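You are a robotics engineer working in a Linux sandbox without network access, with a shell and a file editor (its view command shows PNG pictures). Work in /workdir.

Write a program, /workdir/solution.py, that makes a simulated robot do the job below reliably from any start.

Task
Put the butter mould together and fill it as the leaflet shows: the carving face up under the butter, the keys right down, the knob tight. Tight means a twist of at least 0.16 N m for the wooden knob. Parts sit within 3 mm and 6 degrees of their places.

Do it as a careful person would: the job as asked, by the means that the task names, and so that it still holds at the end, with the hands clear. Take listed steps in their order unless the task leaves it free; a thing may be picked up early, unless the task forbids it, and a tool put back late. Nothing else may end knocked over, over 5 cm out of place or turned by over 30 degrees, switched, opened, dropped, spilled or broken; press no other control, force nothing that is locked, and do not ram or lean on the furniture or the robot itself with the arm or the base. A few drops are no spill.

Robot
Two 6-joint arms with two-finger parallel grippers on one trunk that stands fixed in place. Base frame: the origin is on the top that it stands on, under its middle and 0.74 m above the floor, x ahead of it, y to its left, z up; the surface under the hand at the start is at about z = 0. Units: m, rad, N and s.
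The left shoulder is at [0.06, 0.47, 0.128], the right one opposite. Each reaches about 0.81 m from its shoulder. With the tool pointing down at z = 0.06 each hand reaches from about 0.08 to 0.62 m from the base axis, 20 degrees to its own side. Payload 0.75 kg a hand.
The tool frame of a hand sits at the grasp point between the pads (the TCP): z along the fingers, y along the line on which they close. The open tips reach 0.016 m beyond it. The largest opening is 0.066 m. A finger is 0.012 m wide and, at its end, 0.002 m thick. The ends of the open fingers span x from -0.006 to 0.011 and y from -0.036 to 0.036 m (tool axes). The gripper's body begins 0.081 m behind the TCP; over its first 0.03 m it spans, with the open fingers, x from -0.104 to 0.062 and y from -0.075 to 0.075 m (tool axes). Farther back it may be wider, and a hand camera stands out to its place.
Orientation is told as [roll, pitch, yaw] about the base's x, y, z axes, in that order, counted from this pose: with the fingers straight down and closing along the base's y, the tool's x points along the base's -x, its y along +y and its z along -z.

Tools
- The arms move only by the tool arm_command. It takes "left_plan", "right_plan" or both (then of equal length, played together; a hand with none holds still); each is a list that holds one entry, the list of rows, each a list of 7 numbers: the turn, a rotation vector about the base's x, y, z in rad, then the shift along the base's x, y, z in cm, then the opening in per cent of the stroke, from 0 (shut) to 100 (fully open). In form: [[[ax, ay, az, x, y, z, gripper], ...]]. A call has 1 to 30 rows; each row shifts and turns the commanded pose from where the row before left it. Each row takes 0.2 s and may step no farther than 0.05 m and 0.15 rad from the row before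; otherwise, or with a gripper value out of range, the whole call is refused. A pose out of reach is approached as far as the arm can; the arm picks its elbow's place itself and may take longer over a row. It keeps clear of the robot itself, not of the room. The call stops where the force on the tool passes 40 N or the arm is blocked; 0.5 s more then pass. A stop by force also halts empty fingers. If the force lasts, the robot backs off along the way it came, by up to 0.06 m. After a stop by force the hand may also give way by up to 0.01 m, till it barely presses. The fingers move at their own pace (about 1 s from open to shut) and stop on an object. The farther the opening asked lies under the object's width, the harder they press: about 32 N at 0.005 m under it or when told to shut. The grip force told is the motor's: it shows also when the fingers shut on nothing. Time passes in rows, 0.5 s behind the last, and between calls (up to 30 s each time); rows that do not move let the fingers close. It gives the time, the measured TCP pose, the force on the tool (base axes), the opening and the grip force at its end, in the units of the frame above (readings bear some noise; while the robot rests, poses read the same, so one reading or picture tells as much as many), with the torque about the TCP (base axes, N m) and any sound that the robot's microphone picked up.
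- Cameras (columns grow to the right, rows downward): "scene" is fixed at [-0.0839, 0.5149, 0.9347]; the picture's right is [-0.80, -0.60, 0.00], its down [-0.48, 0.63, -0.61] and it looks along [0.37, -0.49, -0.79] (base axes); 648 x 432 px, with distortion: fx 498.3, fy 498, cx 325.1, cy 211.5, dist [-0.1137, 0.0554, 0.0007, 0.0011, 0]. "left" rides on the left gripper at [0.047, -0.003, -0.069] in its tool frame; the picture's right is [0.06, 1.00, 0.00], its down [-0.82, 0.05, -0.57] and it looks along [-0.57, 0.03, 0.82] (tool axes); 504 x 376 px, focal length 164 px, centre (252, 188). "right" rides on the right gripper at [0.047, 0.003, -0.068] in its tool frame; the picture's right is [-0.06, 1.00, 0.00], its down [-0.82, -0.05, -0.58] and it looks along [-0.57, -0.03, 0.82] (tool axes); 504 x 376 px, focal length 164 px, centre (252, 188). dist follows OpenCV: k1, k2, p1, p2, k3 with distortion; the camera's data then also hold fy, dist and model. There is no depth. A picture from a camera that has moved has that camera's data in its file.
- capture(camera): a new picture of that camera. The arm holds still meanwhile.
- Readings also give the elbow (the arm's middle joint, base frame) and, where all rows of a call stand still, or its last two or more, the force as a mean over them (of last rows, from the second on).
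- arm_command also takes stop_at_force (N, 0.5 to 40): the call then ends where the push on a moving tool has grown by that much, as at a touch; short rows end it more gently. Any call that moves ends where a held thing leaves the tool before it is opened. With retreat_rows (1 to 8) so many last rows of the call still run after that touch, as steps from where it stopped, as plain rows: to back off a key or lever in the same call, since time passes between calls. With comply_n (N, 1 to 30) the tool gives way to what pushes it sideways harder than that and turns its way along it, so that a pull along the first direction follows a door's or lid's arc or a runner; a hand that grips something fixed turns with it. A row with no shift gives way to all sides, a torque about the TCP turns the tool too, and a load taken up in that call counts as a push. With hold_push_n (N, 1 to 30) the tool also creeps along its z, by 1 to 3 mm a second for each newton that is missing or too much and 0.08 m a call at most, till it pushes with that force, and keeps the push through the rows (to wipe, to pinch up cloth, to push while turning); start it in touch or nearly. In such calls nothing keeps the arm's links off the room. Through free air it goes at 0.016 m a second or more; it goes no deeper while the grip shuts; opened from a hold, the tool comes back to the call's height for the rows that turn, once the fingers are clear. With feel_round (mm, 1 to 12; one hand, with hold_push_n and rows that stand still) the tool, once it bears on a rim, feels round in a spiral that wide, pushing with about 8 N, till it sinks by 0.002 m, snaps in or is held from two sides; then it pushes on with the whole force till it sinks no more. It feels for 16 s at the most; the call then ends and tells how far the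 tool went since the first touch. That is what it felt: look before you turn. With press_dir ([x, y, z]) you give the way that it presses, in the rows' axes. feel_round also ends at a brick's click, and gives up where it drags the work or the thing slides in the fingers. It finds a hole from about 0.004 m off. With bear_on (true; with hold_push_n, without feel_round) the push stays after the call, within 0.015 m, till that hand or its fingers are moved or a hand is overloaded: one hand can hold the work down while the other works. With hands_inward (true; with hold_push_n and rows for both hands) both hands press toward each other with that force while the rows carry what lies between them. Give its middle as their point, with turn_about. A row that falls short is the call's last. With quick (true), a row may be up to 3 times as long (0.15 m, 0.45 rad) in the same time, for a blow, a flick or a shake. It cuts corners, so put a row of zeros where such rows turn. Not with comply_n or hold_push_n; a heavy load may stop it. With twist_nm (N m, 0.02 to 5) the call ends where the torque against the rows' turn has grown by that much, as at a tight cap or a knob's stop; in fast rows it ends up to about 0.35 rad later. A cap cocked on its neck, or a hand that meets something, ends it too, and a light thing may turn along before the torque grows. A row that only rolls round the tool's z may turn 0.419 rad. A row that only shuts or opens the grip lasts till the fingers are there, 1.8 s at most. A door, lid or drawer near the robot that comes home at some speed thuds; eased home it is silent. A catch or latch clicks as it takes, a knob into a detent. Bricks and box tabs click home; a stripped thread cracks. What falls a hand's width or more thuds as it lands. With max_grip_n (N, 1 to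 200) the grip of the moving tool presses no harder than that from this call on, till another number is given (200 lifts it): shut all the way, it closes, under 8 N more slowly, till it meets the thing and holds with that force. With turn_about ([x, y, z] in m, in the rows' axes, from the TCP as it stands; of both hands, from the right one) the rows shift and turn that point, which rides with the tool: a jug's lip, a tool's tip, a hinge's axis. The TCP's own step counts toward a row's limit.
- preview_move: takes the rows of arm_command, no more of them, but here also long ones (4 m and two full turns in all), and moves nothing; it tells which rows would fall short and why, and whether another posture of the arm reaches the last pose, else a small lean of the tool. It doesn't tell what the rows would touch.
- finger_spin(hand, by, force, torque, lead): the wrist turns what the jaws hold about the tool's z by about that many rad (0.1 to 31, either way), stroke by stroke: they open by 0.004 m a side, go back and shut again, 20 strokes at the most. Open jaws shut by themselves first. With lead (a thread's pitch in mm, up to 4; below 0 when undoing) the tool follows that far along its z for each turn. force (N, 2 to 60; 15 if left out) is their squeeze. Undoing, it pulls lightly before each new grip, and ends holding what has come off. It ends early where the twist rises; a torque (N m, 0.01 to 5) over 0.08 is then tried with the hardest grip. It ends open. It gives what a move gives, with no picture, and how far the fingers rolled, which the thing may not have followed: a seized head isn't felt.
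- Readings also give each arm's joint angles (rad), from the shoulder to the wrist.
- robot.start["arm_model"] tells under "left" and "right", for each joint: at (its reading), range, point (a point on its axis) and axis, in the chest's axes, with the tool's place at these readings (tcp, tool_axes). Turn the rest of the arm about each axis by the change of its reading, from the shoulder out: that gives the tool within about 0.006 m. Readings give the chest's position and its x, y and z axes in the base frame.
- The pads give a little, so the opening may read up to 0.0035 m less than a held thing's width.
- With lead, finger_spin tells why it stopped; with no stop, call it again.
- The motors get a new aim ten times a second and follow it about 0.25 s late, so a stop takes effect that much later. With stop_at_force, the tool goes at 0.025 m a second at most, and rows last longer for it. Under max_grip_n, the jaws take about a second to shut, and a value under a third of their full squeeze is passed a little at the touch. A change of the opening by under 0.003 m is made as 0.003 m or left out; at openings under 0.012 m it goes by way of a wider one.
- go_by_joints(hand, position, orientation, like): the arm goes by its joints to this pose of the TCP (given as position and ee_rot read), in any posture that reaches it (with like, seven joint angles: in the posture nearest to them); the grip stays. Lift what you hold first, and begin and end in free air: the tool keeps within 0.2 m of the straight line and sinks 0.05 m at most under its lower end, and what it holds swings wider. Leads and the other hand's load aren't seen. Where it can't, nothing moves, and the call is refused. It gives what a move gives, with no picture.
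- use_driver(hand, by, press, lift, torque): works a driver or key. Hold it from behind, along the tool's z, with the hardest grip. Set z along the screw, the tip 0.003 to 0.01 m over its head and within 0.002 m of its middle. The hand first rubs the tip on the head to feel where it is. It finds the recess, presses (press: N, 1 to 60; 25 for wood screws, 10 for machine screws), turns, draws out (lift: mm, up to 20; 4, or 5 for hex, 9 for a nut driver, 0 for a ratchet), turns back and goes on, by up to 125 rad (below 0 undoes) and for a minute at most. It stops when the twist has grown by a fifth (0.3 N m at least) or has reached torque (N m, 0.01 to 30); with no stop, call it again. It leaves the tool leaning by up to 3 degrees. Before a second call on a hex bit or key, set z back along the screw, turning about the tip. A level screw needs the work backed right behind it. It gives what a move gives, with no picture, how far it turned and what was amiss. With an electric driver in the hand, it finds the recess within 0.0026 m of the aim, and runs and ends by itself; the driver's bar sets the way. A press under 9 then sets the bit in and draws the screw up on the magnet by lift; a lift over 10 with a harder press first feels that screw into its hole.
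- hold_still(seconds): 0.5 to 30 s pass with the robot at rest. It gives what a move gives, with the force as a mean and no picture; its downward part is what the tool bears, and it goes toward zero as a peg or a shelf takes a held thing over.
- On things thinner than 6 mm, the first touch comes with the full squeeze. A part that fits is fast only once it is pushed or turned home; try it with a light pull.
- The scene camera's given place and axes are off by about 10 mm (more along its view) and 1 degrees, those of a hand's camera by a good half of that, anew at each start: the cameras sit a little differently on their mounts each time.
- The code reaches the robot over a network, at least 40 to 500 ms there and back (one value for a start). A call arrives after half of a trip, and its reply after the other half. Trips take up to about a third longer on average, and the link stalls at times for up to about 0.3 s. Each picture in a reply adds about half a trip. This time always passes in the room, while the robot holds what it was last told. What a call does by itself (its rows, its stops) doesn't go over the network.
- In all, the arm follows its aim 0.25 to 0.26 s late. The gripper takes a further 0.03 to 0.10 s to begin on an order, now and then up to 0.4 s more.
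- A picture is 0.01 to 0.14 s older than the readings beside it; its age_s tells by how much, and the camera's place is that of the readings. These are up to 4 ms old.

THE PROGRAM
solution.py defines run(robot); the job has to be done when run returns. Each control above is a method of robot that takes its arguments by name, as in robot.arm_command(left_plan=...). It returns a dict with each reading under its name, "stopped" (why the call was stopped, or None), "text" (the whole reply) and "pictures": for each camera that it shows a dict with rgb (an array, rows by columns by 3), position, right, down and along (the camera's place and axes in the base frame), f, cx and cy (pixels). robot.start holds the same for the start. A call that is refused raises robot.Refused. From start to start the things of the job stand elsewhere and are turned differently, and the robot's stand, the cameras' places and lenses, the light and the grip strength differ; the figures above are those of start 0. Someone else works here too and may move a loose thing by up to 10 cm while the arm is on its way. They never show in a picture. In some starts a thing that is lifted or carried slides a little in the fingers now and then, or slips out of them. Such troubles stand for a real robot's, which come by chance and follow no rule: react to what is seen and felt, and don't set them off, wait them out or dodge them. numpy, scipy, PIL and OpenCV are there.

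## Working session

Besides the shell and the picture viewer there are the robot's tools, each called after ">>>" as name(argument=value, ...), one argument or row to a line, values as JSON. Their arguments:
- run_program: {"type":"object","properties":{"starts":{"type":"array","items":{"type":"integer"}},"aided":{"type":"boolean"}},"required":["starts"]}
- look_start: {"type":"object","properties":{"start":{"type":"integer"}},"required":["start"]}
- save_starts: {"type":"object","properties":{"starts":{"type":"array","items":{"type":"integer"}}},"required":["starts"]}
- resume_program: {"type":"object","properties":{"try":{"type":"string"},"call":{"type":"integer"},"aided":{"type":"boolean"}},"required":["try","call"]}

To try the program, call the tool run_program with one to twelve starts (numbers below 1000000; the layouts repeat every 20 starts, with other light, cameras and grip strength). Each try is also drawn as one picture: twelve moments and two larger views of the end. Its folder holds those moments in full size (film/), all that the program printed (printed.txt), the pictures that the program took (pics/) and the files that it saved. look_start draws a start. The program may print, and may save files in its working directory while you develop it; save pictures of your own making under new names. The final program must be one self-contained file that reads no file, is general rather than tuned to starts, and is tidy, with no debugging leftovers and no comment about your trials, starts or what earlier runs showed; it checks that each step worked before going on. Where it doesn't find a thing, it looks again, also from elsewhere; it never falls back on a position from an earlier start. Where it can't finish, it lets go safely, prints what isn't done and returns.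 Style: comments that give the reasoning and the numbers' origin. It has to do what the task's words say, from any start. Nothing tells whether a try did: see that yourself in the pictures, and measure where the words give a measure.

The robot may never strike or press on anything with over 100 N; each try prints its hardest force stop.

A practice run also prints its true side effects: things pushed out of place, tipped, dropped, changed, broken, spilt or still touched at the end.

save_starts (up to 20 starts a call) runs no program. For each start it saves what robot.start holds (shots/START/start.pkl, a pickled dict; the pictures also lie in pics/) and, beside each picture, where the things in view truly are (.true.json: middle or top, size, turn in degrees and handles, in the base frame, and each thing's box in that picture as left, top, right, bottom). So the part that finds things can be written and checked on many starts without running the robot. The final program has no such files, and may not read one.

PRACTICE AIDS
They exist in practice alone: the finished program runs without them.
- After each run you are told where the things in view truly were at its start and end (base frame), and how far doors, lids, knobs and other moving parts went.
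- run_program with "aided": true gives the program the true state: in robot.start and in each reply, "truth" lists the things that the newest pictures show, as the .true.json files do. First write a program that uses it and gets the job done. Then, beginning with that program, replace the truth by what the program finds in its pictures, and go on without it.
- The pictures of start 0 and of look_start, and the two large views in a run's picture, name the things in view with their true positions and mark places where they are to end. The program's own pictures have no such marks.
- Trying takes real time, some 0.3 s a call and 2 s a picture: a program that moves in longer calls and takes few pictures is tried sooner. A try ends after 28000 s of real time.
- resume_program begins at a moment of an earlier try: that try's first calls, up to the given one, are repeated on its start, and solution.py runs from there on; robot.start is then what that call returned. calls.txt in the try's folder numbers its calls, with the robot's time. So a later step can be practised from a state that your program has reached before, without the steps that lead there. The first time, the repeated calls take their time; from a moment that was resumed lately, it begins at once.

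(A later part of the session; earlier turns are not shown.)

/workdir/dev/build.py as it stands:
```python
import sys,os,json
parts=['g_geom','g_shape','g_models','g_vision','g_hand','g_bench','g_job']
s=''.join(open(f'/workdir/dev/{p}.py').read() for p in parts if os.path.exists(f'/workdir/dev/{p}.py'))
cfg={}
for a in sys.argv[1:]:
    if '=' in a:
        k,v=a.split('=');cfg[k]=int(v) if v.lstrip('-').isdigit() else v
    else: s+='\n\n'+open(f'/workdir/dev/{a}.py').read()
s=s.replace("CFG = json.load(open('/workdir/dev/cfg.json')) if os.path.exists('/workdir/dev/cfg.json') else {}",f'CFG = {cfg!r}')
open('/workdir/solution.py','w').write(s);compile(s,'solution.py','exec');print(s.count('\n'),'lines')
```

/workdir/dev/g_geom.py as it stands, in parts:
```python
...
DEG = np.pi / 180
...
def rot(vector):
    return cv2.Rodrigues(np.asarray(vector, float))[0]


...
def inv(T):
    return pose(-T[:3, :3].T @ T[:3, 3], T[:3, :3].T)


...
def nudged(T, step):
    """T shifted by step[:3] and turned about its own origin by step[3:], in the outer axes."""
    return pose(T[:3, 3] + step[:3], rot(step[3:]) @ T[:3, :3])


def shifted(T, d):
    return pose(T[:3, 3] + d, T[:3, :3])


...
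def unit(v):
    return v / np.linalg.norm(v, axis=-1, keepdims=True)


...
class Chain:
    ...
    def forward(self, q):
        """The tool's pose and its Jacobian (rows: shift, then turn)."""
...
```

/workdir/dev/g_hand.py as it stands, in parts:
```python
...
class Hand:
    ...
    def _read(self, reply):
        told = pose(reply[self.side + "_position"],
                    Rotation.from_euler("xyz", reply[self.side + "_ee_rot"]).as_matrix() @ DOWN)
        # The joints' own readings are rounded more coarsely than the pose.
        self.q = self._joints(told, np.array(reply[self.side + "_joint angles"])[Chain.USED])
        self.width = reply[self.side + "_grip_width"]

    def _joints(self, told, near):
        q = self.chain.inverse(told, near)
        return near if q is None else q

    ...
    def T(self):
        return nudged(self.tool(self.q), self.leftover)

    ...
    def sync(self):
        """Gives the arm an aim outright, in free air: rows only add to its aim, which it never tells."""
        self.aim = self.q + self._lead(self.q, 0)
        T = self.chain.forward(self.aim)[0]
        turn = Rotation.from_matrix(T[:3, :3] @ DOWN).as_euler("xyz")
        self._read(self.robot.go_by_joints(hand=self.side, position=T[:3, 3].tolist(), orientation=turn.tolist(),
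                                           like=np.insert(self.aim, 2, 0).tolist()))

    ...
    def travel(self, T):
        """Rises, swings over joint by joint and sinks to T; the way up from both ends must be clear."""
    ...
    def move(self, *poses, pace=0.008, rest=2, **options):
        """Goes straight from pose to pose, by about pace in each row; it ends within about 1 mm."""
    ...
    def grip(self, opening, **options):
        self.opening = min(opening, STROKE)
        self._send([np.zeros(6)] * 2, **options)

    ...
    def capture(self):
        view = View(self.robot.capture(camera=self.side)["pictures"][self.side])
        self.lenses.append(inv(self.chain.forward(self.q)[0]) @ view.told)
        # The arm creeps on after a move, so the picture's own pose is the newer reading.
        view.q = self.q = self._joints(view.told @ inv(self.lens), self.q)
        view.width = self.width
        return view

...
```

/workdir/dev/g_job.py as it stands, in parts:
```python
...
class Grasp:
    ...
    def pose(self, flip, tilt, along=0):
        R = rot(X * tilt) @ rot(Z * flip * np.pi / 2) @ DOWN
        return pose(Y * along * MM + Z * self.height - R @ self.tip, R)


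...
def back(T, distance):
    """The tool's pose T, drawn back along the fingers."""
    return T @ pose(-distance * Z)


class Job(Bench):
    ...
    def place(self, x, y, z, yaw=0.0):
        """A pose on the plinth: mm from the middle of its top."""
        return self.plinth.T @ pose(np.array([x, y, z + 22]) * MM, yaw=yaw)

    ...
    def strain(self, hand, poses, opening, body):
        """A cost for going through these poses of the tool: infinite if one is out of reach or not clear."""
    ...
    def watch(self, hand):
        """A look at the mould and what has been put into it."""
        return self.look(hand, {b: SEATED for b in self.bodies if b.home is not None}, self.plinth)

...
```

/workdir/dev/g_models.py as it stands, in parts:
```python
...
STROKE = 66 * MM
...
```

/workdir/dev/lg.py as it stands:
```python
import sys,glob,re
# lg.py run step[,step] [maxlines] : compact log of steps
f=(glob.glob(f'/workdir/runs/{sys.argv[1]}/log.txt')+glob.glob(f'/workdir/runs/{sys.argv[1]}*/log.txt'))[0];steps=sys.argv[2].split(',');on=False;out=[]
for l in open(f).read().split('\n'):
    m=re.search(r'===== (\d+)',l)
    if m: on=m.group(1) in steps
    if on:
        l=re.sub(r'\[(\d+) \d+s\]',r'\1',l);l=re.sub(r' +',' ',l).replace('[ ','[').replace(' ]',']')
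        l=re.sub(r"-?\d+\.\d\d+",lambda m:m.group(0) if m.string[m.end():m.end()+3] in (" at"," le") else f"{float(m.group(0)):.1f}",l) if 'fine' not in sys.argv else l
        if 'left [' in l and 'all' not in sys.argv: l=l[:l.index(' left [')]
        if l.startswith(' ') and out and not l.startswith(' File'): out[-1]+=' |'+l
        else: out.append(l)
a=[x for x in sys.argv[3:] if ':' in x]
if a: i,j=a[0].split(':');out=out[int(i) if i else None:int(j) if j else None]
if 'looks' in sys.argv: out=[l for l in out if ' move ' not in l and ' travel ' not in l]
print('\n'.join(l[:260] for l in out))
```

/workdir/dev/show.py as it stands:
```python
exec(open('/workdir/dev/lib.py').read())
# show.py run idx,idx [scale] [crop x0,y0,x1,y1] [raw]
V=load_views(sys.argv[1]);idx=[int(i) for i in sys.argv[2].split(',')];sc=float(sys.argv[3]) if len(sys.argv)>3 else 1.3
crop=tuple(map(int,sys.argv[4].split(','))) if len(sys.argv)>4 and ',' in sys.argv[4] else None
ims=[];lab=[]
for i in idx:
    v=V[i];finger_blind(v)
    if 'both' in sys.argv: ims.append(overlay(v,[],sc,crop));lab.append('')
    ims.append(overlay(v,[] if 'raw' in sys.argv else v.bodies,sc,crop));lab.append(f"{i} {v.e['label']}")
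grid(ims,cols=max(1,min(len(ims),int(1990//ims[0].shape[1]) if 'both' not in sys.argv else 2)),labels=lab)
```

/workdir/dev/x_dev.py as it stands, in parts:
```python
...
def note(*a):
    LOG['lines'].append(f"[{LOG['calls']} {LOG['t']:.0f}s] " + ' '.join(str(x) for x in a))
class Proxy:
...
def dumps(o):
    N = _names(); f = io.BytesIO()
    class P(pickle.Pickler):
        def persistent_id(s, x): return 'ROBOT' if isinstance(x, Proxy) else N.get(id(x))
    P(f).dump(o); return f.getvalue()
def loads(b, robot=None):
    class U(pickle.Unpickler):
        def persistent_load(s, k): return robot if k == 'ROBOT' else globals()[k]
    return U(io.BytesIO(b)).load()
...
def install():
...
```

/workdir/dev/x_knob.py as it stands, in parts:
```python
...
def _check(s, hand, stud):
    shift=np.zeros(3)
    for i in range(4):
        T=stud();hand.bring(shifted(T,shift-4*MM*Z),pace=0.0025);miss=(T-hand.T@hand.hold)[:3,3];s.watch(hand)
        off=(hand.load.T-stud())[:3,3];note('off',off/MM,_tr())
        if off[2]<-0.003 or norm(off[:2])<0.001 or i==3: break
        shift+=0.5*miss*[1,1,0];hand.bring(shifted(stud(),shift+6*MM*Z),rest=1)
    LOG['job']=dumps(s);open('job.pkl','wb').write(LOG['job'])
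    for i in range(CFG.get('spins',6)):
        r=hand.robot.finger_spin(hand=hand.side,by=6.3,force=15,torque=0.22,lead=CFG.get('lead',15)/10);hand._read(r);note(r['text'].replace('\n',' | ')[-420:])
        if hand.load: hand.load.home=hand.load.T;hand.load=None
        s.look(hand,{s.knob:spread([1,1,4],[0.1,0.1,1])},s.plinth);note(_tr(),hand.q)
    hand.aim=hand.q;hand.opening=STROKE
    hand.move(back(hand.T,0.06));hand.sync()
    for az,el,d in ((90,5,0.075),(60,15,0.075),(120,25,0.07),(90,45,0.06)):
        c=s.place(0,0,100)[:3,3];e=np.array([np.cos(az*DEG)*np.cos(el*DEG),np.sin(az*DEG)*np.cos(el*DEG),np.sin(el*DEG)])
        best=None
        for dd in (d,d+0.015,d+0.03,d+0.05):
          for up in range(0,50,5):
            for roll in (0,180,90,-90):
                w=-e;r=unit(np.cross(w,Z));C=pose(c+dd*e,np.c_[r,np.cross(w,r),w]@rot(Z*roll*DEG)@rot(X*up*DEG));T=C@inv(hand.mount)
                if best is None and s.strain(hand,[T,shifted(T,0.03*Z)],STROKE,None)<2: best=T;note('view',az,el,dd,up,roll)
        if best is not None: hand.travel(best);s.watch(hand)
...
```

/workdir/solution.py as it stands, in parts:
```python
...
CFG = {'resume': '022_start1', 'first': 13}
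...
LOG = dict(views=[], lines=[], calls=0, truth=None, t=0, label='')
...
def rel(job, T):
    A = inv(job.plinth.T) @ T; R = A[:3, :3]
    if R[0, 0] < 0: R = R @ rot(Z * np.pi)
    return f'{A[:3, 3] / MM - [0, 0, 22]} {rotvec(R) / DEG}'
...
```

```bash
cd /workdir && python3 dev/lg.py 024 13 fine | cut -c1-200 | sed -n '1,9p;20,36p'; grep -A1 finger_spin runs/024_start1/log.txt | sed -E 's/ +/ /g' | cut -c1-900 | head -12;  grep -E "^\[[0-9]+ [0-9]+s\] \[\(" runs/024_start1/log.txt
```

```text
349 ===== 13 knob
349 plan left knob inf None None
349 plan right knob 0.00 0.0 z [0. 0. -1.] x [-0. 1. 0.]
350 go_by_joints {'hand': 'right', 'position': [0.3300601566979147, 0.005765612877225601, 0.17522973840880063], 'orientation': [0.12600531599080783, 0.06802063568830352, -0.05204572910840796], 'like':
351 travel r off [0.91 1.65 -1.76] [-0.01 -0.26 -0.28] q2 1.48 F [-1.0, 0.6, 2.2]
352 look#0 0.80 | knob 0.79 at [139.06 -275.54 -12.46] [0.45 -2.81 -5.66]
353 move r off [0.48 1.81 -0.63] [0.09 -0.12 0.07] q2 1.53 F [2.6, 1.5, 3.8]
354 look#1 0.77 | knob 0.81 at [139.11 -275.07 -12.17] [0.39 -2.78 -5.73]
355 move r off [0.57 1.66 -0.33] [0.32 -0.41 0.2] q2 1.56 F [2.2, 1.3, 3.1]
366 move r off [-0.69 -0.48 -1.8] [-0.19 0.17 -0.18] q2 1.50 F [0.7, 0.6, -4.0]
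367 look#6 0.72 | knob 0.68 at [-135.09 -37.57 -19.8] [0.26 -0.17 45.11]
368 travel r off [-0.42 -0.14 -0.61] [-0.04 -0.45 -0.17] q2 2.11 F [6.0, 0.8, 2.2]
368 plan left knob 0.33 0.0 z [0. 0. -1.] x [-0. 1. 0.]
369 go_by_joints {'hand': 'left', 'position': [0.25302696347276554, 0.46179477102444766, 0.22040768200322125], 'orientation': [-0.009982028694738795, 0.009299999740553178, 6.895606047289428e-06], 'lik
370 travel l off [-1.52 -4.46 2.85] [-1.07 -0.27 -0.] q2 1.13 F [0.9, -1.3, 2.5]
371 look#7 0.74 | knob 0.58 at [-134.93 -37.92 -19.79] [0.26 -0.17 44.97]
372 move l off [-0.9 -0.52 1.12] [-0.41 -0.19 -0.2] q2 1.21 F [0.9, -1.9, 3.7]
373 look#8 0.70 | knob 0.64 at [-135.33 -37.37 -19.86] [0.23 -0.18 44.89]
374 move l off [-1.03 -1.75 0.54] [-0.25 -0.08 -0.04] q2 1.25 F [0.1, -1.9, 3.1]
375 grip 0 -> 0.0344 26.2
376 move l off [-1.17 0.74 -3.9] [0.37 0.02 -0.06] q2 1.20 F [0.6, 0.1, -5.2]
377 look#9 0.68 | load 0.71 at [-137.69 -37.81 11.18] [0.69 -0.3 44.86] tips [0.35 3.72 18.] [-0.34 -0.01 0.01]
379 travel l off [-2.45 -1.1 -0.37] [-0.08 0.12 -0.04] q2 0.66 F [-5.0, 9.1, -2.9]
380 look#10 0.83 | load 0.79 at [-1.79 -0.58 122.46] [-0.26 -0.23 -89.98] tips [0.33 3.68 18.] [-0.34 0. 0.01] | e 0.74 at [0.24 -0.08 -0.05 0.42 0.69 -0.02] | e 0.71 at [0.07 -0.12 -0.06 -0.38 -0.12 
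381 move l off [-0.23 -0.91 -3.47] [0.02 -0.15 0.01] q2 0.79 F [9.5, -15.4, 2.9]
382 look#11 0.84 | load 0.78 at [-0.6 0.53 97.6] [0.06 -0.14 -89.89] tips [0.32 3.67 18.01] [-0.34 0.01 0.01] | e 0.74 at [0.43 -0.03 -0.01 0.42 -0.02 0.24] | e 0.73 at [0.05 0.05 0.05 0.45 -0.12 0.02
[388 938s] STOPPED finger_spin the force on the tool changed by as much as was asked; the commanded pose is now the measured one
[388 938s] finger_spin {'hand': 'left', 'by': 6.3, 'force': 15, 'torque': 0.22, 'lead': 1.5} t: 938.2 | left_position: [0.3372, 0.0234, 0.1968] | left_ee_rot: [-0.019, -0.036, -3.049] | left_contact_force: [-4.4, 7.3, -5.6] | left_wrist_torque: [-0.16, -0.08, 0.02] | left_grip_width: 0.0656 | left_grasp_force: 0.1 | left_joint angles: [1.007, 0.731, 0.0, 0.553, 0.024, 1.89, -2.037] | left_elbow: [0.1909, 0.263, 0.3119] | right_position: [0.2466, -0.4724, 0.2186] | right_ee_rot: [0.079, 0.014, -0.072] | right_contact_force: [0.0, 0.1, 0.3] | right_wrist_torque: [-0.04, 0.0, 0.01] | right_grip_width: 0.0565 | right_grasp_force: 0.1 | right_joint angles: [-0.098, -0.567, 0.0, 2.122, 0.079, 1.602, -0.024] | right_elbow: [-0.05, -0.459, 0.413] | chest position: [0.0, -0.0001, 0.1281] | chest axes: [[1.0, 0.0, 0.0], [0.0, 1
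[388 938s] .01] | right_grip_width: 0.0565 | right_grasp_force: 0.1 | right_joint angles: [-0.098, -0.567, 0.0, 2.122, 0.079, 1.602, -0.024] | right_elbow: [-0.05, -0.459, 0.413] | chest position: [0.0, -0.0001, 0.1281] | chest axes: [[1.0, 0.0, 0.0], [0.0, 1.0, 0.0], [0.0, 0.0, 1.0]] | stopped: the force on the tool changed by as much as was asked; the commanded pose is now the measured one | fingers rolled: 0.524 | strokes: 1
--
[390 944s] STOPPED finger_spin the jaws are shut, and hold nothing
[390 944s] finger_spin {'hand': 'left', 'by': 6.3, 'force': 15, 'torque': 0.22, 'lead': 1.5} t: 944.0 | left_position: [0.3372, 0.0234, 0.2] | left_ee_rot: [-0.014, -0.035, -3.049] | left_contact_force: [-2.2, 2.2, -2.9] | left_mean force: [-2.32, 3.5, -2.76] | left_wrist_torque: [-0.07, -0.06, -0.01] | left_grip_width: 0.0 | left_grasp_force: 2.2 | left_joint angles: [1.005, 0.73, 0.0, 0.545, 0.024, 1.895, -2.037] | left_elbow: [0.1912, 0.2642, 0.3119] | right_position: [0.2466, -0.4724, 0.2186] | right_ee_rot: [0.079, 0.014, -0.072] | right_contact_force: [0.7, 0.6, 0.4] | right_mean force: [0.55, 0.02, -0.05] | right_wrist_torque: [-0.02, 0.01, -0.03] | right_grip_width: 0.0565 | right_grasp_force: 0.1 | right_joint angles: [-0.098, -0.567, 0.0, 2.122, 0.079, 1.602, -0.024] | right_elbow: [-0.05, -0.459, 0.413] | che
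[390 944s] orce: [0.55, 0.02, -0.05] | right_wrist_torque: [-0.02, 0.01, -0.03] | right_grip_width: 0.0565 | right_grasp_force: 0.1 | right_joint angles: [-0.098, -0.567, 0.0, 2.122, 0.079, 1.602, -0.024] | right_elbow: [-0.05, -0.459, 0.413] | chest position: [0.0, -0.0001, 0.1281] | chest axes: [[1.0, 0.0, 0.0], [0.0, 1.0, 0.0], [0.0, 0.0, 1.0]] | fingers rolled: 0.0 | strokes: 0 | stopped: the jaws are shut, and hold nothing
--
[392 948s] STOPPED finger_spin the jaws are shut, and hold nothing
[392 948s] finger_spin {'hand': 'left', 'by': 6.3, 'force': 15, 'torque': 0.22, 'lead': 1.5} t: 947.6 | left_position: [0.3373, 0.0234, 0.2005] | left_ee_rot: [-0.014, -0.035, -3.049] | left_contact_force: [-0.7, 2.0, -1.1] | left_mean force: [-1.27, 1.66, -1.43] | left_wrist_torque: [-0.02, -0.09, 0.01] | left_grip_width: 0.0 | left_grasp_force: 2.2 | left_joint angles: [1.005, 0.73, 0.0, 0.543, 0.026, 1.895, -2.037] | left_elbow: [0.1912, 0.2642, 0.3119] | right_position: [0.2466, -0.4724, 0.2186] | right_ee_rot: [0.079, 0.014, -0.072] | right_contact_force: [0.7, 0.0, -0.4] | right_mean force: [0.61, -0.09, 0.02] | right_wrist_torque: [0.0, 0.01, 0.0] | right_grip_width: 0.0565 | right_grasp_force: 0.0 | right_joint angles: [-0.098, -0.567, 0.0, 2.122, 0.079, 1.602, -0.024] | right_elbow: [-0.05, -0.459, 0.413] | che
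[392 948s] an force: [0.61, -0.09, 0.02] | right_wrist_torque: [0.0, 0.01, 0.0] | right_grip_width: 0.0565 | right_grasp_force: 0.0 | right_joint angles: [-0.098, -0.567, 0.0, 2.122, 0.079, 1.602, -0.024] | right_elbow: [-0.05, -0.459, 0.413] | chest position: [0.0, -0.0001, 0.1281] | chest axes: [[1.0, 0.0, 0.0], [0.0, 1.0, 0.0], [0.0, 0.0, 1.0]] | fingers rolled: 0.0 | strokes: 0 | stopped: the jaws are shut, and hold nothing
--
[389 938s] [([0.333, 0.017, 0.094], -90.0, 0), ([0.333, 0.017, 0.128], 157.0, 0)] [ 1.    0.72  0.57  0.03  1.88 -2.04]
[391 944s] [([0.333, 0.017, 0.094], -90.0, 0), ([0.333, 0.017, 0.128], 157.0, 0)] [ 1.    0.72  0.56  0.03  1.89 -2.04]
[393 948s] [([0.333, 0.017, 0.094], -90.0, 0), ([0.333, 0.017, 0.128], 157.0, 0)] [ 1.    0.72  0.56  0.03  1.89 -2.04]
[395 951s] [([0.333, 0.017, 0.094], -90.0, 0), ([0.333, 0.017, 0.128], 157.0, 0)] [ 1.    0.72  0.56  0.03  1.89 -2.04]
[397 955s] [([0.333, 0.017, 0.094], -90.0, 0), ([0.333, 0.017, 0.128], 157.0, 0)] [ 1.    0.72  0.56  0.03  1.89 -2.04]
[399 958s] [([0.333, 0.017, 0.094], -90.0, 0), ([0.333, 0.017, 0.128], 157.0, 0)] [ 1.    0.72  0.56  0.03  1.89 -2.04]
```

```bash
cd /workdir && python3 dev/lg.py 024 13 fine | cut -c1-170 | sed -n '37,46p'; python3 dev/show.py 024 12,13,14,15 3 150,100,360,300 both
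```

```text
383 move l off [0.25 -0.94 1.2] [-0.25 -0.38 0.16] q2 0.83 F [8.2, -12.6, 7.0]
384 look#12 0.84 | load 0.78 at [-0.52 0.66 91.12] [0. -0.4 -89.82] tips [0.31 3.67 18.01] [-0.34 0.01 0.01] | e 0.73 at [0.32 -0.12 0.01 0.49 0.07 0.35] | e 0.73 at [0.2
384 off [1.16 0.21 -2.92] [([0.333, 0.016, 0.094], -90.0, 1), ([0.333, 0.016, 0.128], -173.0, 1)]
385 move l off [-0.05 -0.19 -4.01] [0. -0.18 0.11] q2 0.82 F [-6.8, 12.2, -5.7]
386 move l off [0.69 -0.83 1.03] [-0.23 -0.41 0.1] q2 0.84 F [8.8, -12.4, 9.5]
387 look#13 0.84 | load 0.78 at [-0.58 0.75 90.79] [0.03 -0.4 -89.95] tips [0.31 3.67 18.02] [-0.34 0.01 0.01] | e 0.75 at [0.44 -0.12 0.05 0.43 0.06 0.34] | e 0.74 at [0
387 off [2.09 0.36 -3.15] [([0.332, 0.016, 0.094], -90.0, 0), ([0.332, 0.016, 0.128], -173.0, 0)]
388 STOPPED finger_spin the force on the tool changed by as much as was asked; the commanded pose is now the measured one
388 finger_spin {'hand': 'left', 'by': 6.3, 'force': 15, 'torque': 0.22, 'lead': 1.5} t: 938.2 | left_position: [0.3372, 0.0234, 0.1968] | left_ee_rot: [-0.019, -0.036, -
388 .01] | right_grip_width: 0.0565 | right_grasp_force: 0.1 | right_joint angles: [-0.098, -0.567, 0.0, 2.122, 0.079, 1.602, -0.024] | right_elbow: [-0.05, -0.459, 0.413
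```

View /workdir/pics/a.png

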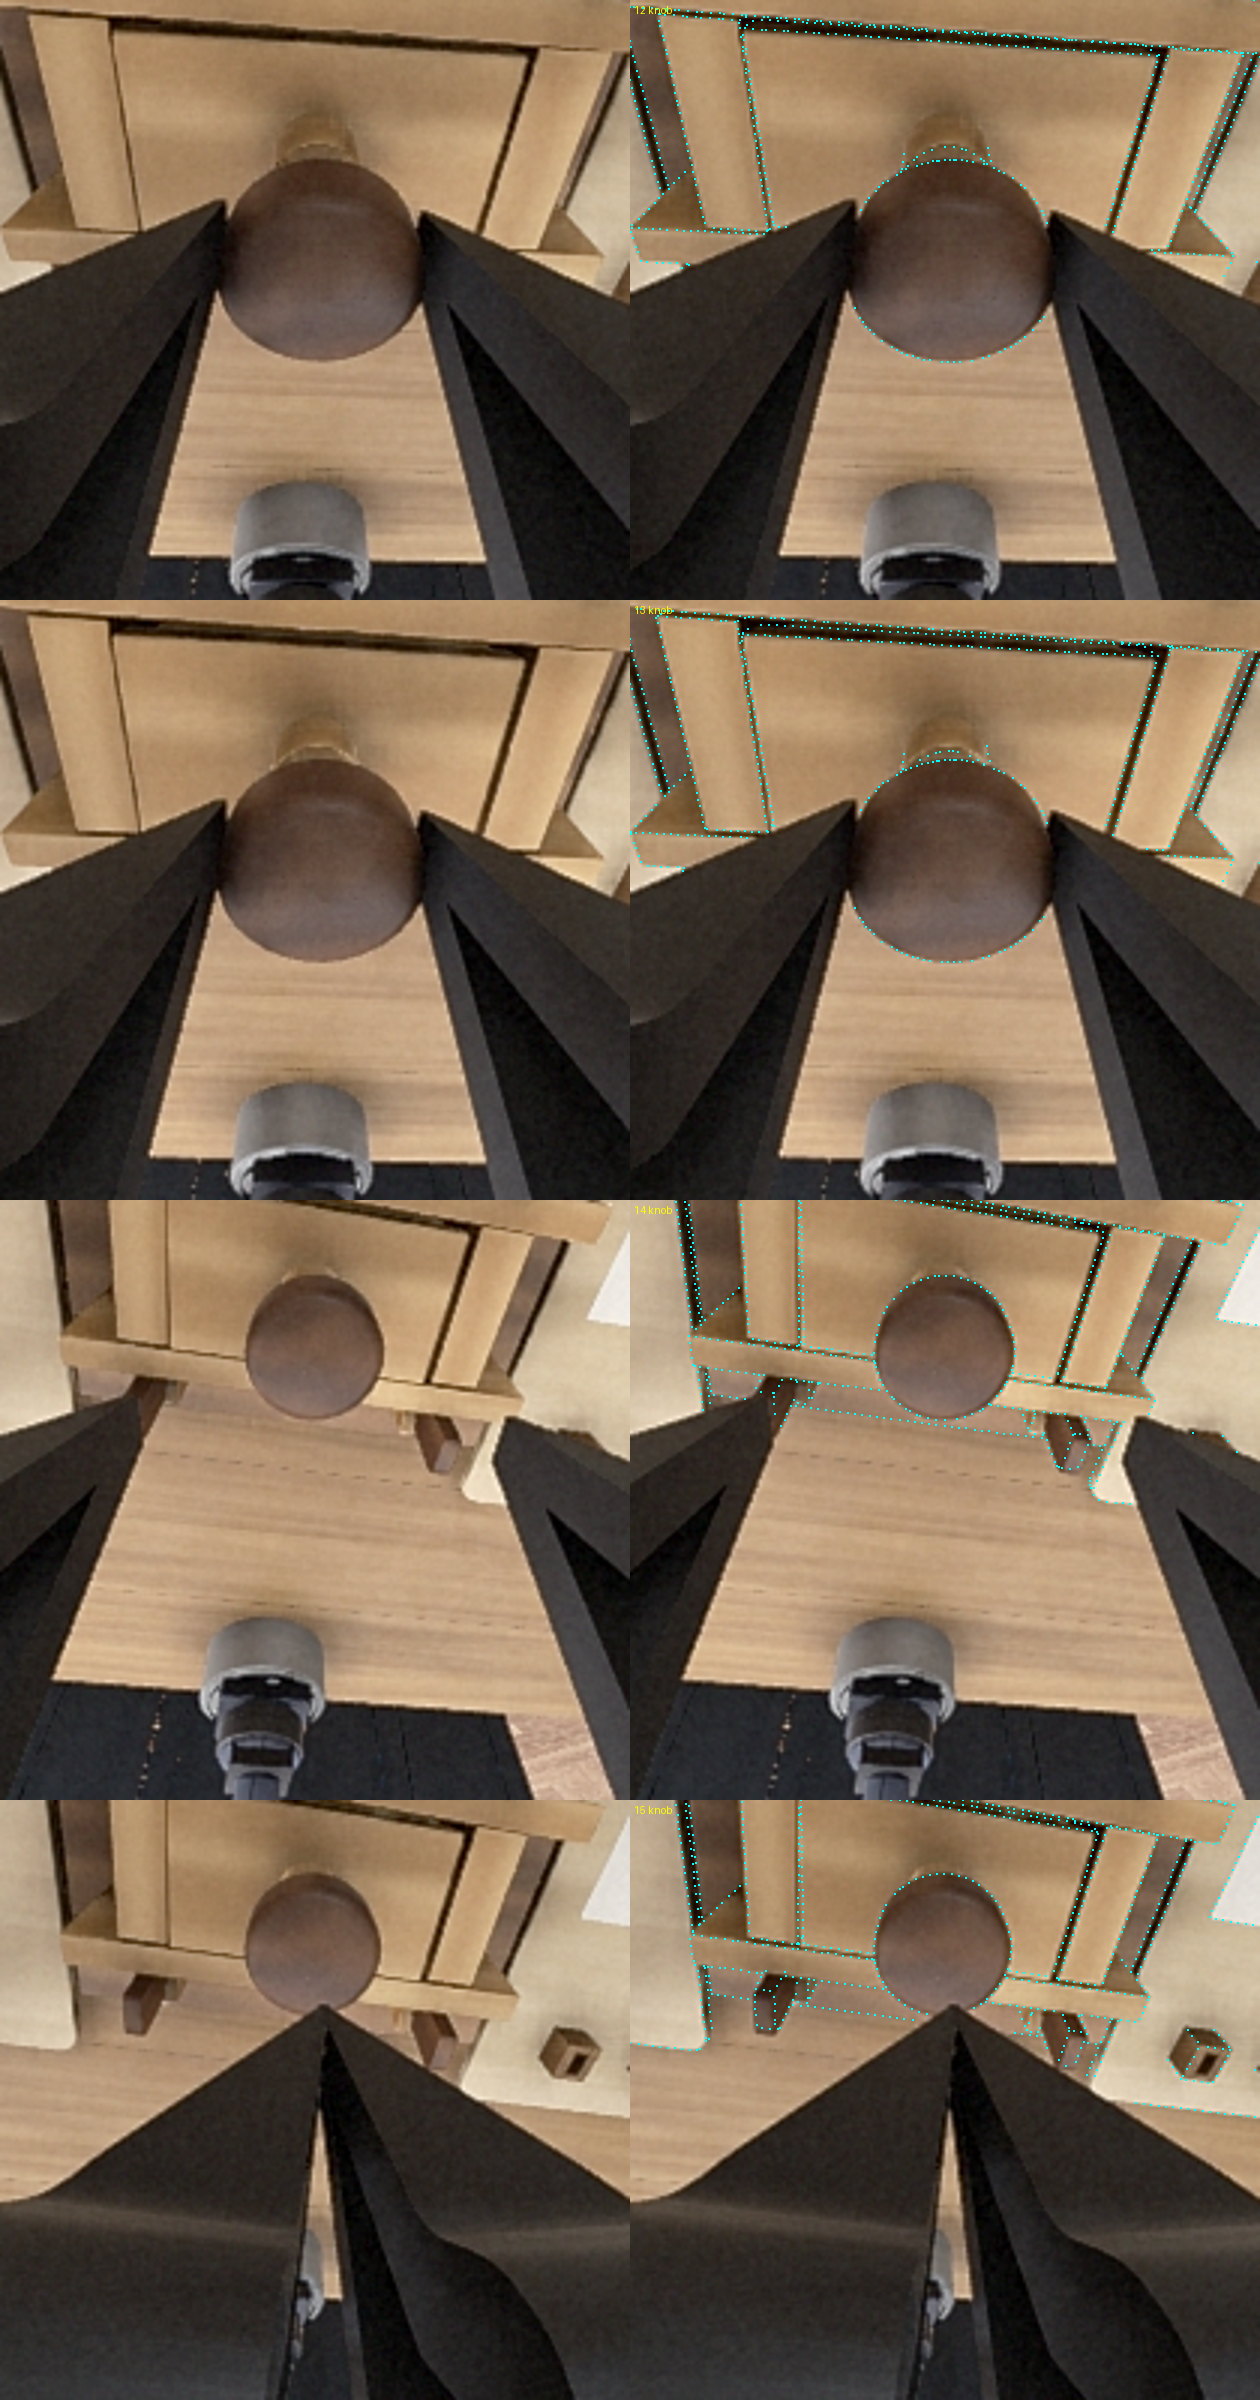

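```bash
cd /workdir && cat > dev/x_spin.py <<'EOF'
def _tr():
    return [(t['centre'],t['yaw'],t['tilt']) for t in LOG['truth'] or [] if 'knob' in t['name'] or 'presser' in t['name'] or 'plinth' in t['name']]
def run(robot):
    install(); robot = Proxy(robot)
    s = loads(open(f"/workdir/runs/{CFG['resume']}/job.pkl", 'rb').read(), robot); hand=s.left; note('===== 13')
    def roll(by, step, dz=0, **k):
        n=int(np.ceil(abs(by)/step)); a=hand.chain.forward(hand.aim)[0][:3,2]
        rows=[[*map(float,a*by/n),0,0,float(dz*100/n),100*hand.opening/STROKE]]*n+[[0,0,0,0,0,0,100*hand.opening/STROKE]]*2
        q0=hand.q.copy();r=robot.arm_command(left_plan=[rows],**k);hand._read(r)
        if r['stopped']: hand.aim=hand.q.copy()
        else: hand.aim=hand._joints(nudged(hand.chain.forward(hand.aim)[0],np.r_[0,0,dz,a*by]),hand.q)
        note(f'roll {by} got {hand.q[5]-q0[5]:.3f} lag {hand.aim[5]-hand.q[5]:.3f} q5 {hand.q[5]:.2f} z {hand.T[2,3]*1000:.1f}',r['left_wrist_torque'],r['left_contact_force'],r['left_grip_width'],r['left_grasp_force'],_tr())
        return r
    try:
        hand.grip(0,max_grip_n=10)
        for stroke in range(6):
            stop=False
            while hand.q[5]<2.3:
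                r=roll(min(1.2,2.6-hand.q[5]),0.2,twist_nm=0.08);s.watch(hand);note('   knob',rel(s,s.knob.T),_tr())
                if r['stopped']: stop=True;break
            if stop: break
            hand.grip(0.05);roll(-2.5-hand.q[5],0.4);hand.grip(0,max_grip_n=10)
        hand.grip(0,max_grip_n=200)
        for i in range(12):
            r=roll(0.04,0.02);hand.capture();note(_tr())
            if abs(r['left_wrist_torque'][2])>0.3: break
        hand.grip(STROKE);hand.load=None
        hand.move(back(hand.T,0.035));hand.sync()
        for az,el,d in ((90,5,0.075),(60,15,0.075),(120,25,0.07),(90,45,0.06)):
            c=s.place(0,0,100)[:3,3];e=np.array([np.cos(az*DEG)*np.cos(el*DEG),np.sin(az*DEG)*np.cos(el*DEG),np.sin(el*DEG)])
            best=None
            for dd in (d,d+0.015,d+0.03,d+0.05):
              for up in range(0,50,10):
                for rl in (0,180,90,-90):
                    w=-e;r=unit(np.cross(w,Z));C=pose(c+dd*e,np.c_[r,np.cross(w,r),w]@rot(Z*rl*DEG)@rot(X*up*DEG));T=C@inv(hand.mount)
                    if best is None and s.strain(hand,[T,shifted(T,0.03*Z)],STROKE,None)<2: best=T;note('view',az,el,dd,up,rl)
            hand.CARRY=0.16
            if best is not None: hand.travel(best);s.watch(hand)
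    except Exception:
        note(traceback.format_exc()); print(traceback.format_exc()[-600:])
    open('log.txt', 'w').write('\n'.join(LOG['lines']) + '\n'); open('views.pkl', 'wb').write(dumps(LOG['views']))
EOF
python3 dev/build.py x_dev x_spin resume=024_start1; sed -n '386,389p' runs/024_start1/calls.txt
```

```text
1372 lines
386 905.1 s arm_command
387 905.6 s capture
388 938.2 s finger_spin
389 938.7 s capture
```

>>> resume_program(
  try="024_start1",
  call=387,
  aided=true,
)

```text
start 1: the program ran to its end; ended at 1169 s after 232 calls; force stops 0; side effects: bm knob is still touched; picture: runs/025_start1/film.png
truly, at the start (base frame, m): mould plinth middle [0.335, 0.015, 0.011], turned -90.0 degrees; end board middle [0.302, 0.25, 0.045], turned -90.0 degrees; side board middle [0.262, 0.38, 0.041], turned -90.0 degrees; end board middle [0.302, 0.18, 0.045], turned -90.0 degrees; side board middle [0.347, 0.38, 0.041], turned -90.0 degrees; walnut key middle [0.25, -0.155, 0.046], turned -90.0 degrees; walnut key middle [0.25, -0.215, 0.046], turned -90.0 degrees; walnut key middle [0.25, -0.275, 0.046], turned -90.0 degrees; walnut key middle [0.25, -0.335, 0.046], turned -90.0 degrees; carved block middle [0.453, 0.277, 0.016], turned 24.0 degrees; butter block middle [0.365, -0.195, 0.029], turned -90.0 degrees; presser plate middle [0.334, -0.331, 0.032], turned -70.0 degrees; wooden knob middle [0.472, -0.26, 0.027], turned -90.0 degrees; butter board middle [0.362, -0.28, 0.016], turned -90.0 degrees; mould board middle [0.362, 0.31, 0.011], turned -90.0 degrees; butter mould leaflet middle [0.636, 0.022, 0.133], turned -90.0 degrees
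truly, at the end (base frame, m): mould plinth middle [0.327, 0.006, 0.011], turned -89.0 degrees; end board middle [0.28, -0.067, 0.069], turned -88.0 degrees; side board middle [0.301, -0.006, 0.094], turned -88.0 degrees; end board middle [0.276, 0.052, 0.069], turned -88.0 degrees; side board middle [0.25, -0.008, 0.048], turned -88.0 degrees; walnut key middle [0.302, 0.053, 0.115], turned -87.0 degrees; walnut key middle [0.227, 0.05, 0.048], turned 93.0 degrees; walnut key middle [0.306, -0.066, 0.115], turned -88.0 degrees; walnut key middle [0.231, -0.068, 0.048], turned 93.0 degrees; carved block middle [0.327, 0.0, 0.028], turned -84.0 degrees; presser plate middle [0.255, -0.009, 0.094], turned -88.0 degrees; wooden knob middle [0.234, -0.01, 0.121], turned 117.0 degrees; butter board middle [0.362, -0.28, 0.016], turned -90.0 degrees; mould board middle [0.362, 0.31, 0.011], turned -90.0 degrees; butter mould leaflet middle [0.636, 0.022, 0.133], turned -90.0 degrees
s.watch(hand);note('   knob',rel(s,s.knob.T),_tr())
  File "solution.py", line 1340, in roll
    q0=hand.q.copy();r=robot.arm_command(left_plan=[rows],**k);hand._read(r)
                       ~~~~~~~~~~~~~~~~~^^^^^^^^^^^^^^^^^^^^^^
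  File "solution.py", line 1260, in call
    try: r = getattr(s.r, name)(**k)
             ~~~~~~~~~~~~~~~~~~^^^^^
           ~~~~~~~~~~~~^^
Refused: row 1 steps farther than a row can; nothing moved
```

```bash
cd /workdir && grep -E "roll|  knob|grip|STOP|SOUND" runs/025_start1/log.txt | sed -E 's/ +/ /g; s/\[\(\[0.335, 0.015, 0.011\], -90.0, 0\), //' | cut -c1-200 | head -40
```

```text
[1 907s] grip 0 -> 0.0347 11.9
[2 910s] roll 1.2 got -0.924 lag -0.277 q5 -3.06 z 146.9 [-0.03, -0.02, 0.09] [3.8, -4.5, 4.3] 0.0347 11.2 ([0.332, 0.017, 0.094], -90.0, 0), ([0.332, 0.017, 0.128], 134.0, 0)]
[3 910s] knob [-0.46 1.01 90.24] [-0.97 0.42 36.85] ([0.332, 0.017, 0.094], -90.0, 0), ([0.332, 0.017, 0.128], 134.0, 0)]
[4 912s] roll 1.2 got -0.001 lag -1.475 q5 -3.06 z 146.9 [-0.21, -0.14, 0.04] [0.9, 0.4, -1.9] 0.0347 11.4 ([0.332, 0.017, 0.094], -90.0, 0), ([0.332, 0.017, 0.128], 134.0, 0)]
[5 912s] knob [-0.57 0.56 90.32] [-0.81 0.34 36.81] ([0.332, 0.017, 0.094], -90.0, 0), ([0.332, 0.017, 0.128], 134.0, 0)]
[6 914s] roll 1.2 got -0.000 lag -2.675 q5 -3.06 z 147.1 [-0.03, 0.01, 0.04] [3.9, -4.0, 1.6] 0.0347 11.0 ([0.332, 0.017, 0.094], -90.0, 0), ([0.332, 0.017, 0.128], 134.0, 0)]
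[7 914s] knob [-0.62 0.61 90.41] [-0.77 0.39 36.81] ([0.332, 0.017, 0.094], -90.0, 0), ([0.332, 0.017, 0.128], 134.0, 0)]
[8 916s] roll 1.2 got 0.002 lag 2.406 q5 -3.05 z 147.0 [-0.23, -0.16, 0.0] [1.3, -0.9, -0.1] 0.0347 11.2 ([0.332, 0.017, 0.094], -90.0, 1), ([0.331, 0.017, 0.128], 134.0, 1)]
[9 916s] knob [-1.19 0.4 90.52] [-0.63 -0.07 36.62] ([0.332, 0.017, 0.094], -90.0, 1), ([0.331, 0.017, 0.128], 134.0, 1)]
[10 919s] roll 1.2 got 0.001 lag 1.207 q5 -3.06 z 147.4 [-0.19, -0.17, 0.0] [-1.9, 5.9, -3.5] 0.0347 11.2 ([0.332, 0.017, 0.094], -90.0, 1), ([0.331, 0.017, 0.128], 134.0, 1)]
[11 919s] knob [-1.38 0.24 90.65] [-0.63 -0.08 36.6 ] ([0.332, 0.017, 0.094], -90.0, 1), ([0.331, 0.017, 0.128], 134.0, 1)]
[12 921s] roll 1.2 got -0.001 lag 0.009 q5 -3.06 z 147.5 [-0.16, -0.18, 0.06] [-1.8, 6.1, -3.5] 0.0347 11.3 ([0.331, 0.017, 0.095], -90.0, 1), ([0.331, 0.017, 0.129], 134.0, 1)]
[13 921s] knob [-1.71 0.13 91.04] [-0.6 -0.16 36.34] ([0.331, 0.017, 0.095], -90.0, 1), ([0.331, 0.017, 0.129], 134.0, 1)]
[14 923s] roll 1.2 got 0.001 lag -1.191 q5 -3.06 z 147.8 [-0.18, -0.17, 0.04] [-1.2, 5.8, -3.9] 0.0347 11.3 ([0.331, 0.016, 0.095], -90.0, 1), ([0.331, 0.016, 0.129], 134.0, 1)]
[15 923s] knob [-1.91 -0.01 91.35] [-0.63 -0.19 36.31] ([0.331, 0.016, 0.095], -90.0, 1), ([0.331, 0.016, 0.129], 134.0, 1)]
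[16 925s] roll 1.2 got 0.003 lag -2.392 q5 -3.06 z 148.2 [-0.09, -0.19, -0.01] [-1.5, 6.3, -4.4] 0.0347 10.9 ([0.331, 0.016, 0.095], -90.0, 1), ([0.33, 0.016, 0.129], 134.0, 1)]
[17 925s] knob [-2.27 -0.14 91.59] [-0.64 -0.24 36.23] ([0.331, 0.016, 0.095], -90.0, 1), ([0.33, 0.016, 0.129], 134.0, 1)]
[18 928s] roll 1.2 got 0.001 lag 2.693 q5 -3.06 z 148.5 [0.0, -0.11, 0.05] [0.9, 2.6, -0.7] 0.0347 11.2 ([0.331, 0.015, 0.095], -90.0, 2), ([0.33, 0.016, 0.129], 134.0, 2)]
[19 928s] knob [-2.94 -0.36 91.82] [-0.7 -0.5 36. ] ([0.331, 0.015, 0.095], -90.0, 2), ([0.33, 0.016, 0.129], 134.0, 2)]
[20 930s] roll 1.2 got 0.001 lag 1.494 q5 -3.06 z 148.4 [-0.03, -0.16, 0.02] [1.8, 2.9, -1.0] 0.0347 11.1 ([0.331, 0.015, 0.095], -90.0, 2), ([0.329, 0.015, 0.129], 134.0, 2)]
[21 930s] knob [-3.14 -0.56 91.79] [-0.7 -0.53 35.95] ([0.331, 0.015, 0.095], -90.0, 2), ([0.329, 0.015, 0.129], 134.0, 2)]
[22 932s] roll 1.2 got 0.002 lag 0.293 q5 -3.06 z 148.3 [-0.02, -0.15, 0.0] [1.6, 3.7, -1.7] 0.0347 10.7 ([0.33, 0.015, 0.096], -90.0, 2), ([0.329, 0.015, 0.13], 134.0, 2)]
[23 932s] knob [-3.33 -0.66 91.94] [-0.73 -0.52 35.89] ([0.33, 0.015, 0.096], -90.0, 2), ([0.329, 0.015, 0.13], 134.0, 2)]
[24 934s] roll 1.2 got -0.000 lag -0.906 q5 -3.06 z 148.8 [-0.02, -0.13, 0.06] [1.9, 1.8, -0.6] 0.0347 10.8 ([0.33, 0.014, 0.096], -90.0, 3), ([0.328, 0.015, 0.13], 134.0, 3)]
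[25 934s] knob [-3.78 -1.09 91.99] [-0.63 -0.84 35.68] ([0.33, 0.014, 0.096], -90.0, 3), ([0.328, 0.015, 0.13], 134.0, 3)]
[26 936s] roll 1.2 got 0.001 lag -2.107 q5 -3.06 z 148.6 [-0.03, -0.13, 0.03] [1.9, 2.8, -0.6] 0.0347 11.2 ([0.33, 0.014, 0.096], -90.0, 3), ([0.328, 0.014, 0.13], 134.0, 3)]
[27 936s] knob [-4.45 -1.27 91.95] [-0.73 -1.02 35.58] ([0.33, 0.014, 0.096], -90.0, 3), ([0.328, 0.014, 0.13], 134.0, 3)]
[28 938s] roll 1.2 got 0.001 lag 2.976 q5 -3.06 z 148.6 [-0.02, -0.18, 0.01] [1.8, 4.2, -1.2] 0.0347 11.6 ([0.329, 0.014, 0.096], -90.0, 3), ([0.328, 0.014, 0.13], 134.0, 3)]
[29 938s] knob [-4.75 -1.43 91.93] [-0.77 -1.04 35.55] ([0.329, 0.014, 0.096], -90.0, 3), ([0.327, 0.014, 0.13], 134.0, 3)]
[30 941s] roll 1.2 got 0.001 lag 1.776 q5 -3.06 z 148.5 [-0.04, -0.14, 0.01] [2.2, 3.0, -0.5] 0.0347 11.7 ([0.329, 0.013, 0.096], -90.0, 4), ([0.327, 0.014, 0.13], 133.0, 4)]
[31 941s] knob [-5.31 -1.82 92.29] [-0.66 -1.44 35.28] ([0.329, 0.013, 0.096], -90.0, 4), ([0.327, 0.014, 0.13], 133.0, 4)]
[32 943s] roll 1.2 got 0.001 lag 0.576 q5 -3.06 z 148.8 [-0.04, -0.16, -0.02] [1.3, 3.1, -1.2] 0.0347 11.2 [([0.334, 0.015, 0.011], -90.0, 0), ([0.329, 0.013, 0.096], -90.0, 4), ([0.326, 0.013, 0.13],
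[33 943s] knob [-5.6 -1.93 92.3 ] [-0.66 -1.43 35.21] [([0.334, 0.015, 0.011], -90.0, 0), ([0.329, 0.013, 0.096], -90.0, 4), ([0.326, 0.013, 0.13], 133.0, 4)]
[34 945s] roll 1.2 got 0.002 lag -0.626 q5 -3.06 z 149.0 [0.0, -0.18, 0.0] [2.8, 4.7, -1.2] 0.0347 11.3 [([0.334, 0.015, 0.011], -90.0, 0), ([0.328, 0.013, 0.096], -90.0, 4), ([0.326, 0.013, 0.13], 13
[35 945s] knob [-5.74 -1.93 92.32] [-0.71 -1.47 35.21] [([0.334, 0.015, 0.011], -90.0, 0), ([0.328, 0.013, 0.096], -90.0, 4), ([0.326, 0.013, 0.13], 133.0, 4)]
[36 947s] roll 1.2 got 0.002 lag -1.826 q5 -3.06 z 149.2 [-0.01, -0.16, 0.03] [2.1, 4.2, -0.7] 0.0347 12.0 [([0.334, 0.015, 0.011], -90.0, 0), ([0.328, 0.013, 0.096], -90.0, 4), ([0.326, 0.013, 0.13],
[37 947s] knob [-5.94 -2.1 92.19] [-0.72 -1.46 35.2 ] [([0.334, 0.015, 0.011], -90.0, 0), ([0.328, 0.013, 0.096], -90.0, 4), ([0.326, 0.013, 0.13], 133.0, 4)]
[38 950s] roll 1.2 got 0.002 lag -3.025 q5 -3.06 z 149.0 [-0.05, -0.18, -0.01] [2.7, 5.7, -1.1] 0.0347 11.3 [([0.334, 0.015, 0.011], -90.0, 0), ([0.328, 0.012, 0.096], -90.0, 4), ([0.325, 0.013, 0.13]
[39 950s] knob [-5.96 -2.07 92.31] [-1.38 -1.88 35.02] [([0.334, 0.015, 0.011], -90.0, 0), ([0.328, 0.012, 0.096], -90.0, 4), ([0.325, 0.013, 0.13], 133.0, 4)]
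[40 952s] roll 1.2 got -0.000 lag 2.059 q5 -3.06 z 149.2 [0.15, -0.09, 0.08] [4.6, -0.3, 2.3] 0.0347 11.5 [([0.334, 0.015, 0.011], -90.0, 0), ([0.328, 0.012, 0.096], -90.0, 4), ([0.325, 0.013, 0.13], 
```

```bash
cd /workdir && python3 - <<'EOF'
p='dev/x_spin.py';s=open(p).read()
s=s.replace("""            while hand.q[5]<2.3:
                r=roll(min(1.2,2.6-hand.q[5]),0.2,twist_nm=0.08)""","""            for _ in range(5):
                if hand.q[5]<-2.5: break
                r=roll(min(1.2,2.8+hand.q[5]),0.2,twist_nm=0.08)""").replace("roll(-2.5-hand.q[5],0.4)","roll(hand.q[5]-2.5,0.4)").replace("range(6)","range(4)")
open(p,'w').write(s)
EOF
python3 dev/build.py x_dev x_spin resume=024_start1
```

```text
1373 lines
```

>>> resume_program(
  try="024_start1",
  call=387,
  aided=true,
)

```text
start 1: the program ran to its end; ended at 1067 s after 82 calls; force stops 0; side effects: none; picture: runs/026_start1/film.png
truly, at the start (base frame, m): mould plinth middle [0.335, 0.015, 0.011], turned -90.0 degrees; end board middle [0.302, 0.25, 0.045], turned -90.0 degrees; side board middle [0.262, 0.38, 0.041], turned -90.0 degrees; end board middle [0.302, 0.18, 0.045], turned -90.0 degrees; side board middle [0.347, 0.38, 0.041], turned -90.0 degrees; walnut key middle [0.25, -0.155, 0.046], turned -90.0 degrees; walnut key middle [0.25, -0.215, 0.046], turned -90.0 degrees; walnut key middle [0.25, -0.275, 0.046], turned -90.0 degrees; walnut key middle [0.25, -0.335, 0.046], turned -90.0 degrees; carved block middle [0.453, 0.277, 0.016], turned 24.0 degrees; butter block middle [0.365, -0.195, 0.029], turned -90.0 degrees; presser plate middle [0.334, -0.331, 0.032], turned -70.0 degrees; wooden knob middle [0.472, -0.26, 0.027], turned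 -90.0 degrees; butter board middle [0.362, -0.28, 0.016], turned -90.0 degrees; mould board middle [0.362, 0.31, 0.011], turned -90.0 degrees; butter mould leaflet middle [0.636, 0.022, 0.133], turned -90.0 degrees
truly, at the end (base frame, m): mould plinth middle [0.335, 0.015, 0.011], turned -90.0 degrees; end board middle [0.334, -0.043, 0.049], turned -90.0 degrees; side board middle [0.369, 0.016, 0.053], turned -90.0 degrees; end board middle [0.334, 0.074, 0.049], turned -90.0 degrees; side board middle [0.3, 0.016, 0.053], turned -90.0 degrees; walnut key middle [0.385, 0.074, 0.066], turned -90.0 degrees; walnut key middle [0.385, -0.043, 0.066], turned -90.0 degrees; walnut key middle [0.284, -0.043, 0.066], turned 90.0 degrees; presser plate middle [0.334, 0.016, 0.094], turned -91.0 degrees; wooden knob middle [0.334, 0.016, 0.125], turned -57.0 degrees; butter mould leaflet middle [0.636, 0.022, 0.133], turned -90.0 degrees; butter board middle [0.362, -0.28, 0.016], turned -90.0 degrees; mould board middle [0.362, 0.31, 0.011], turned -90.0 degrees
```

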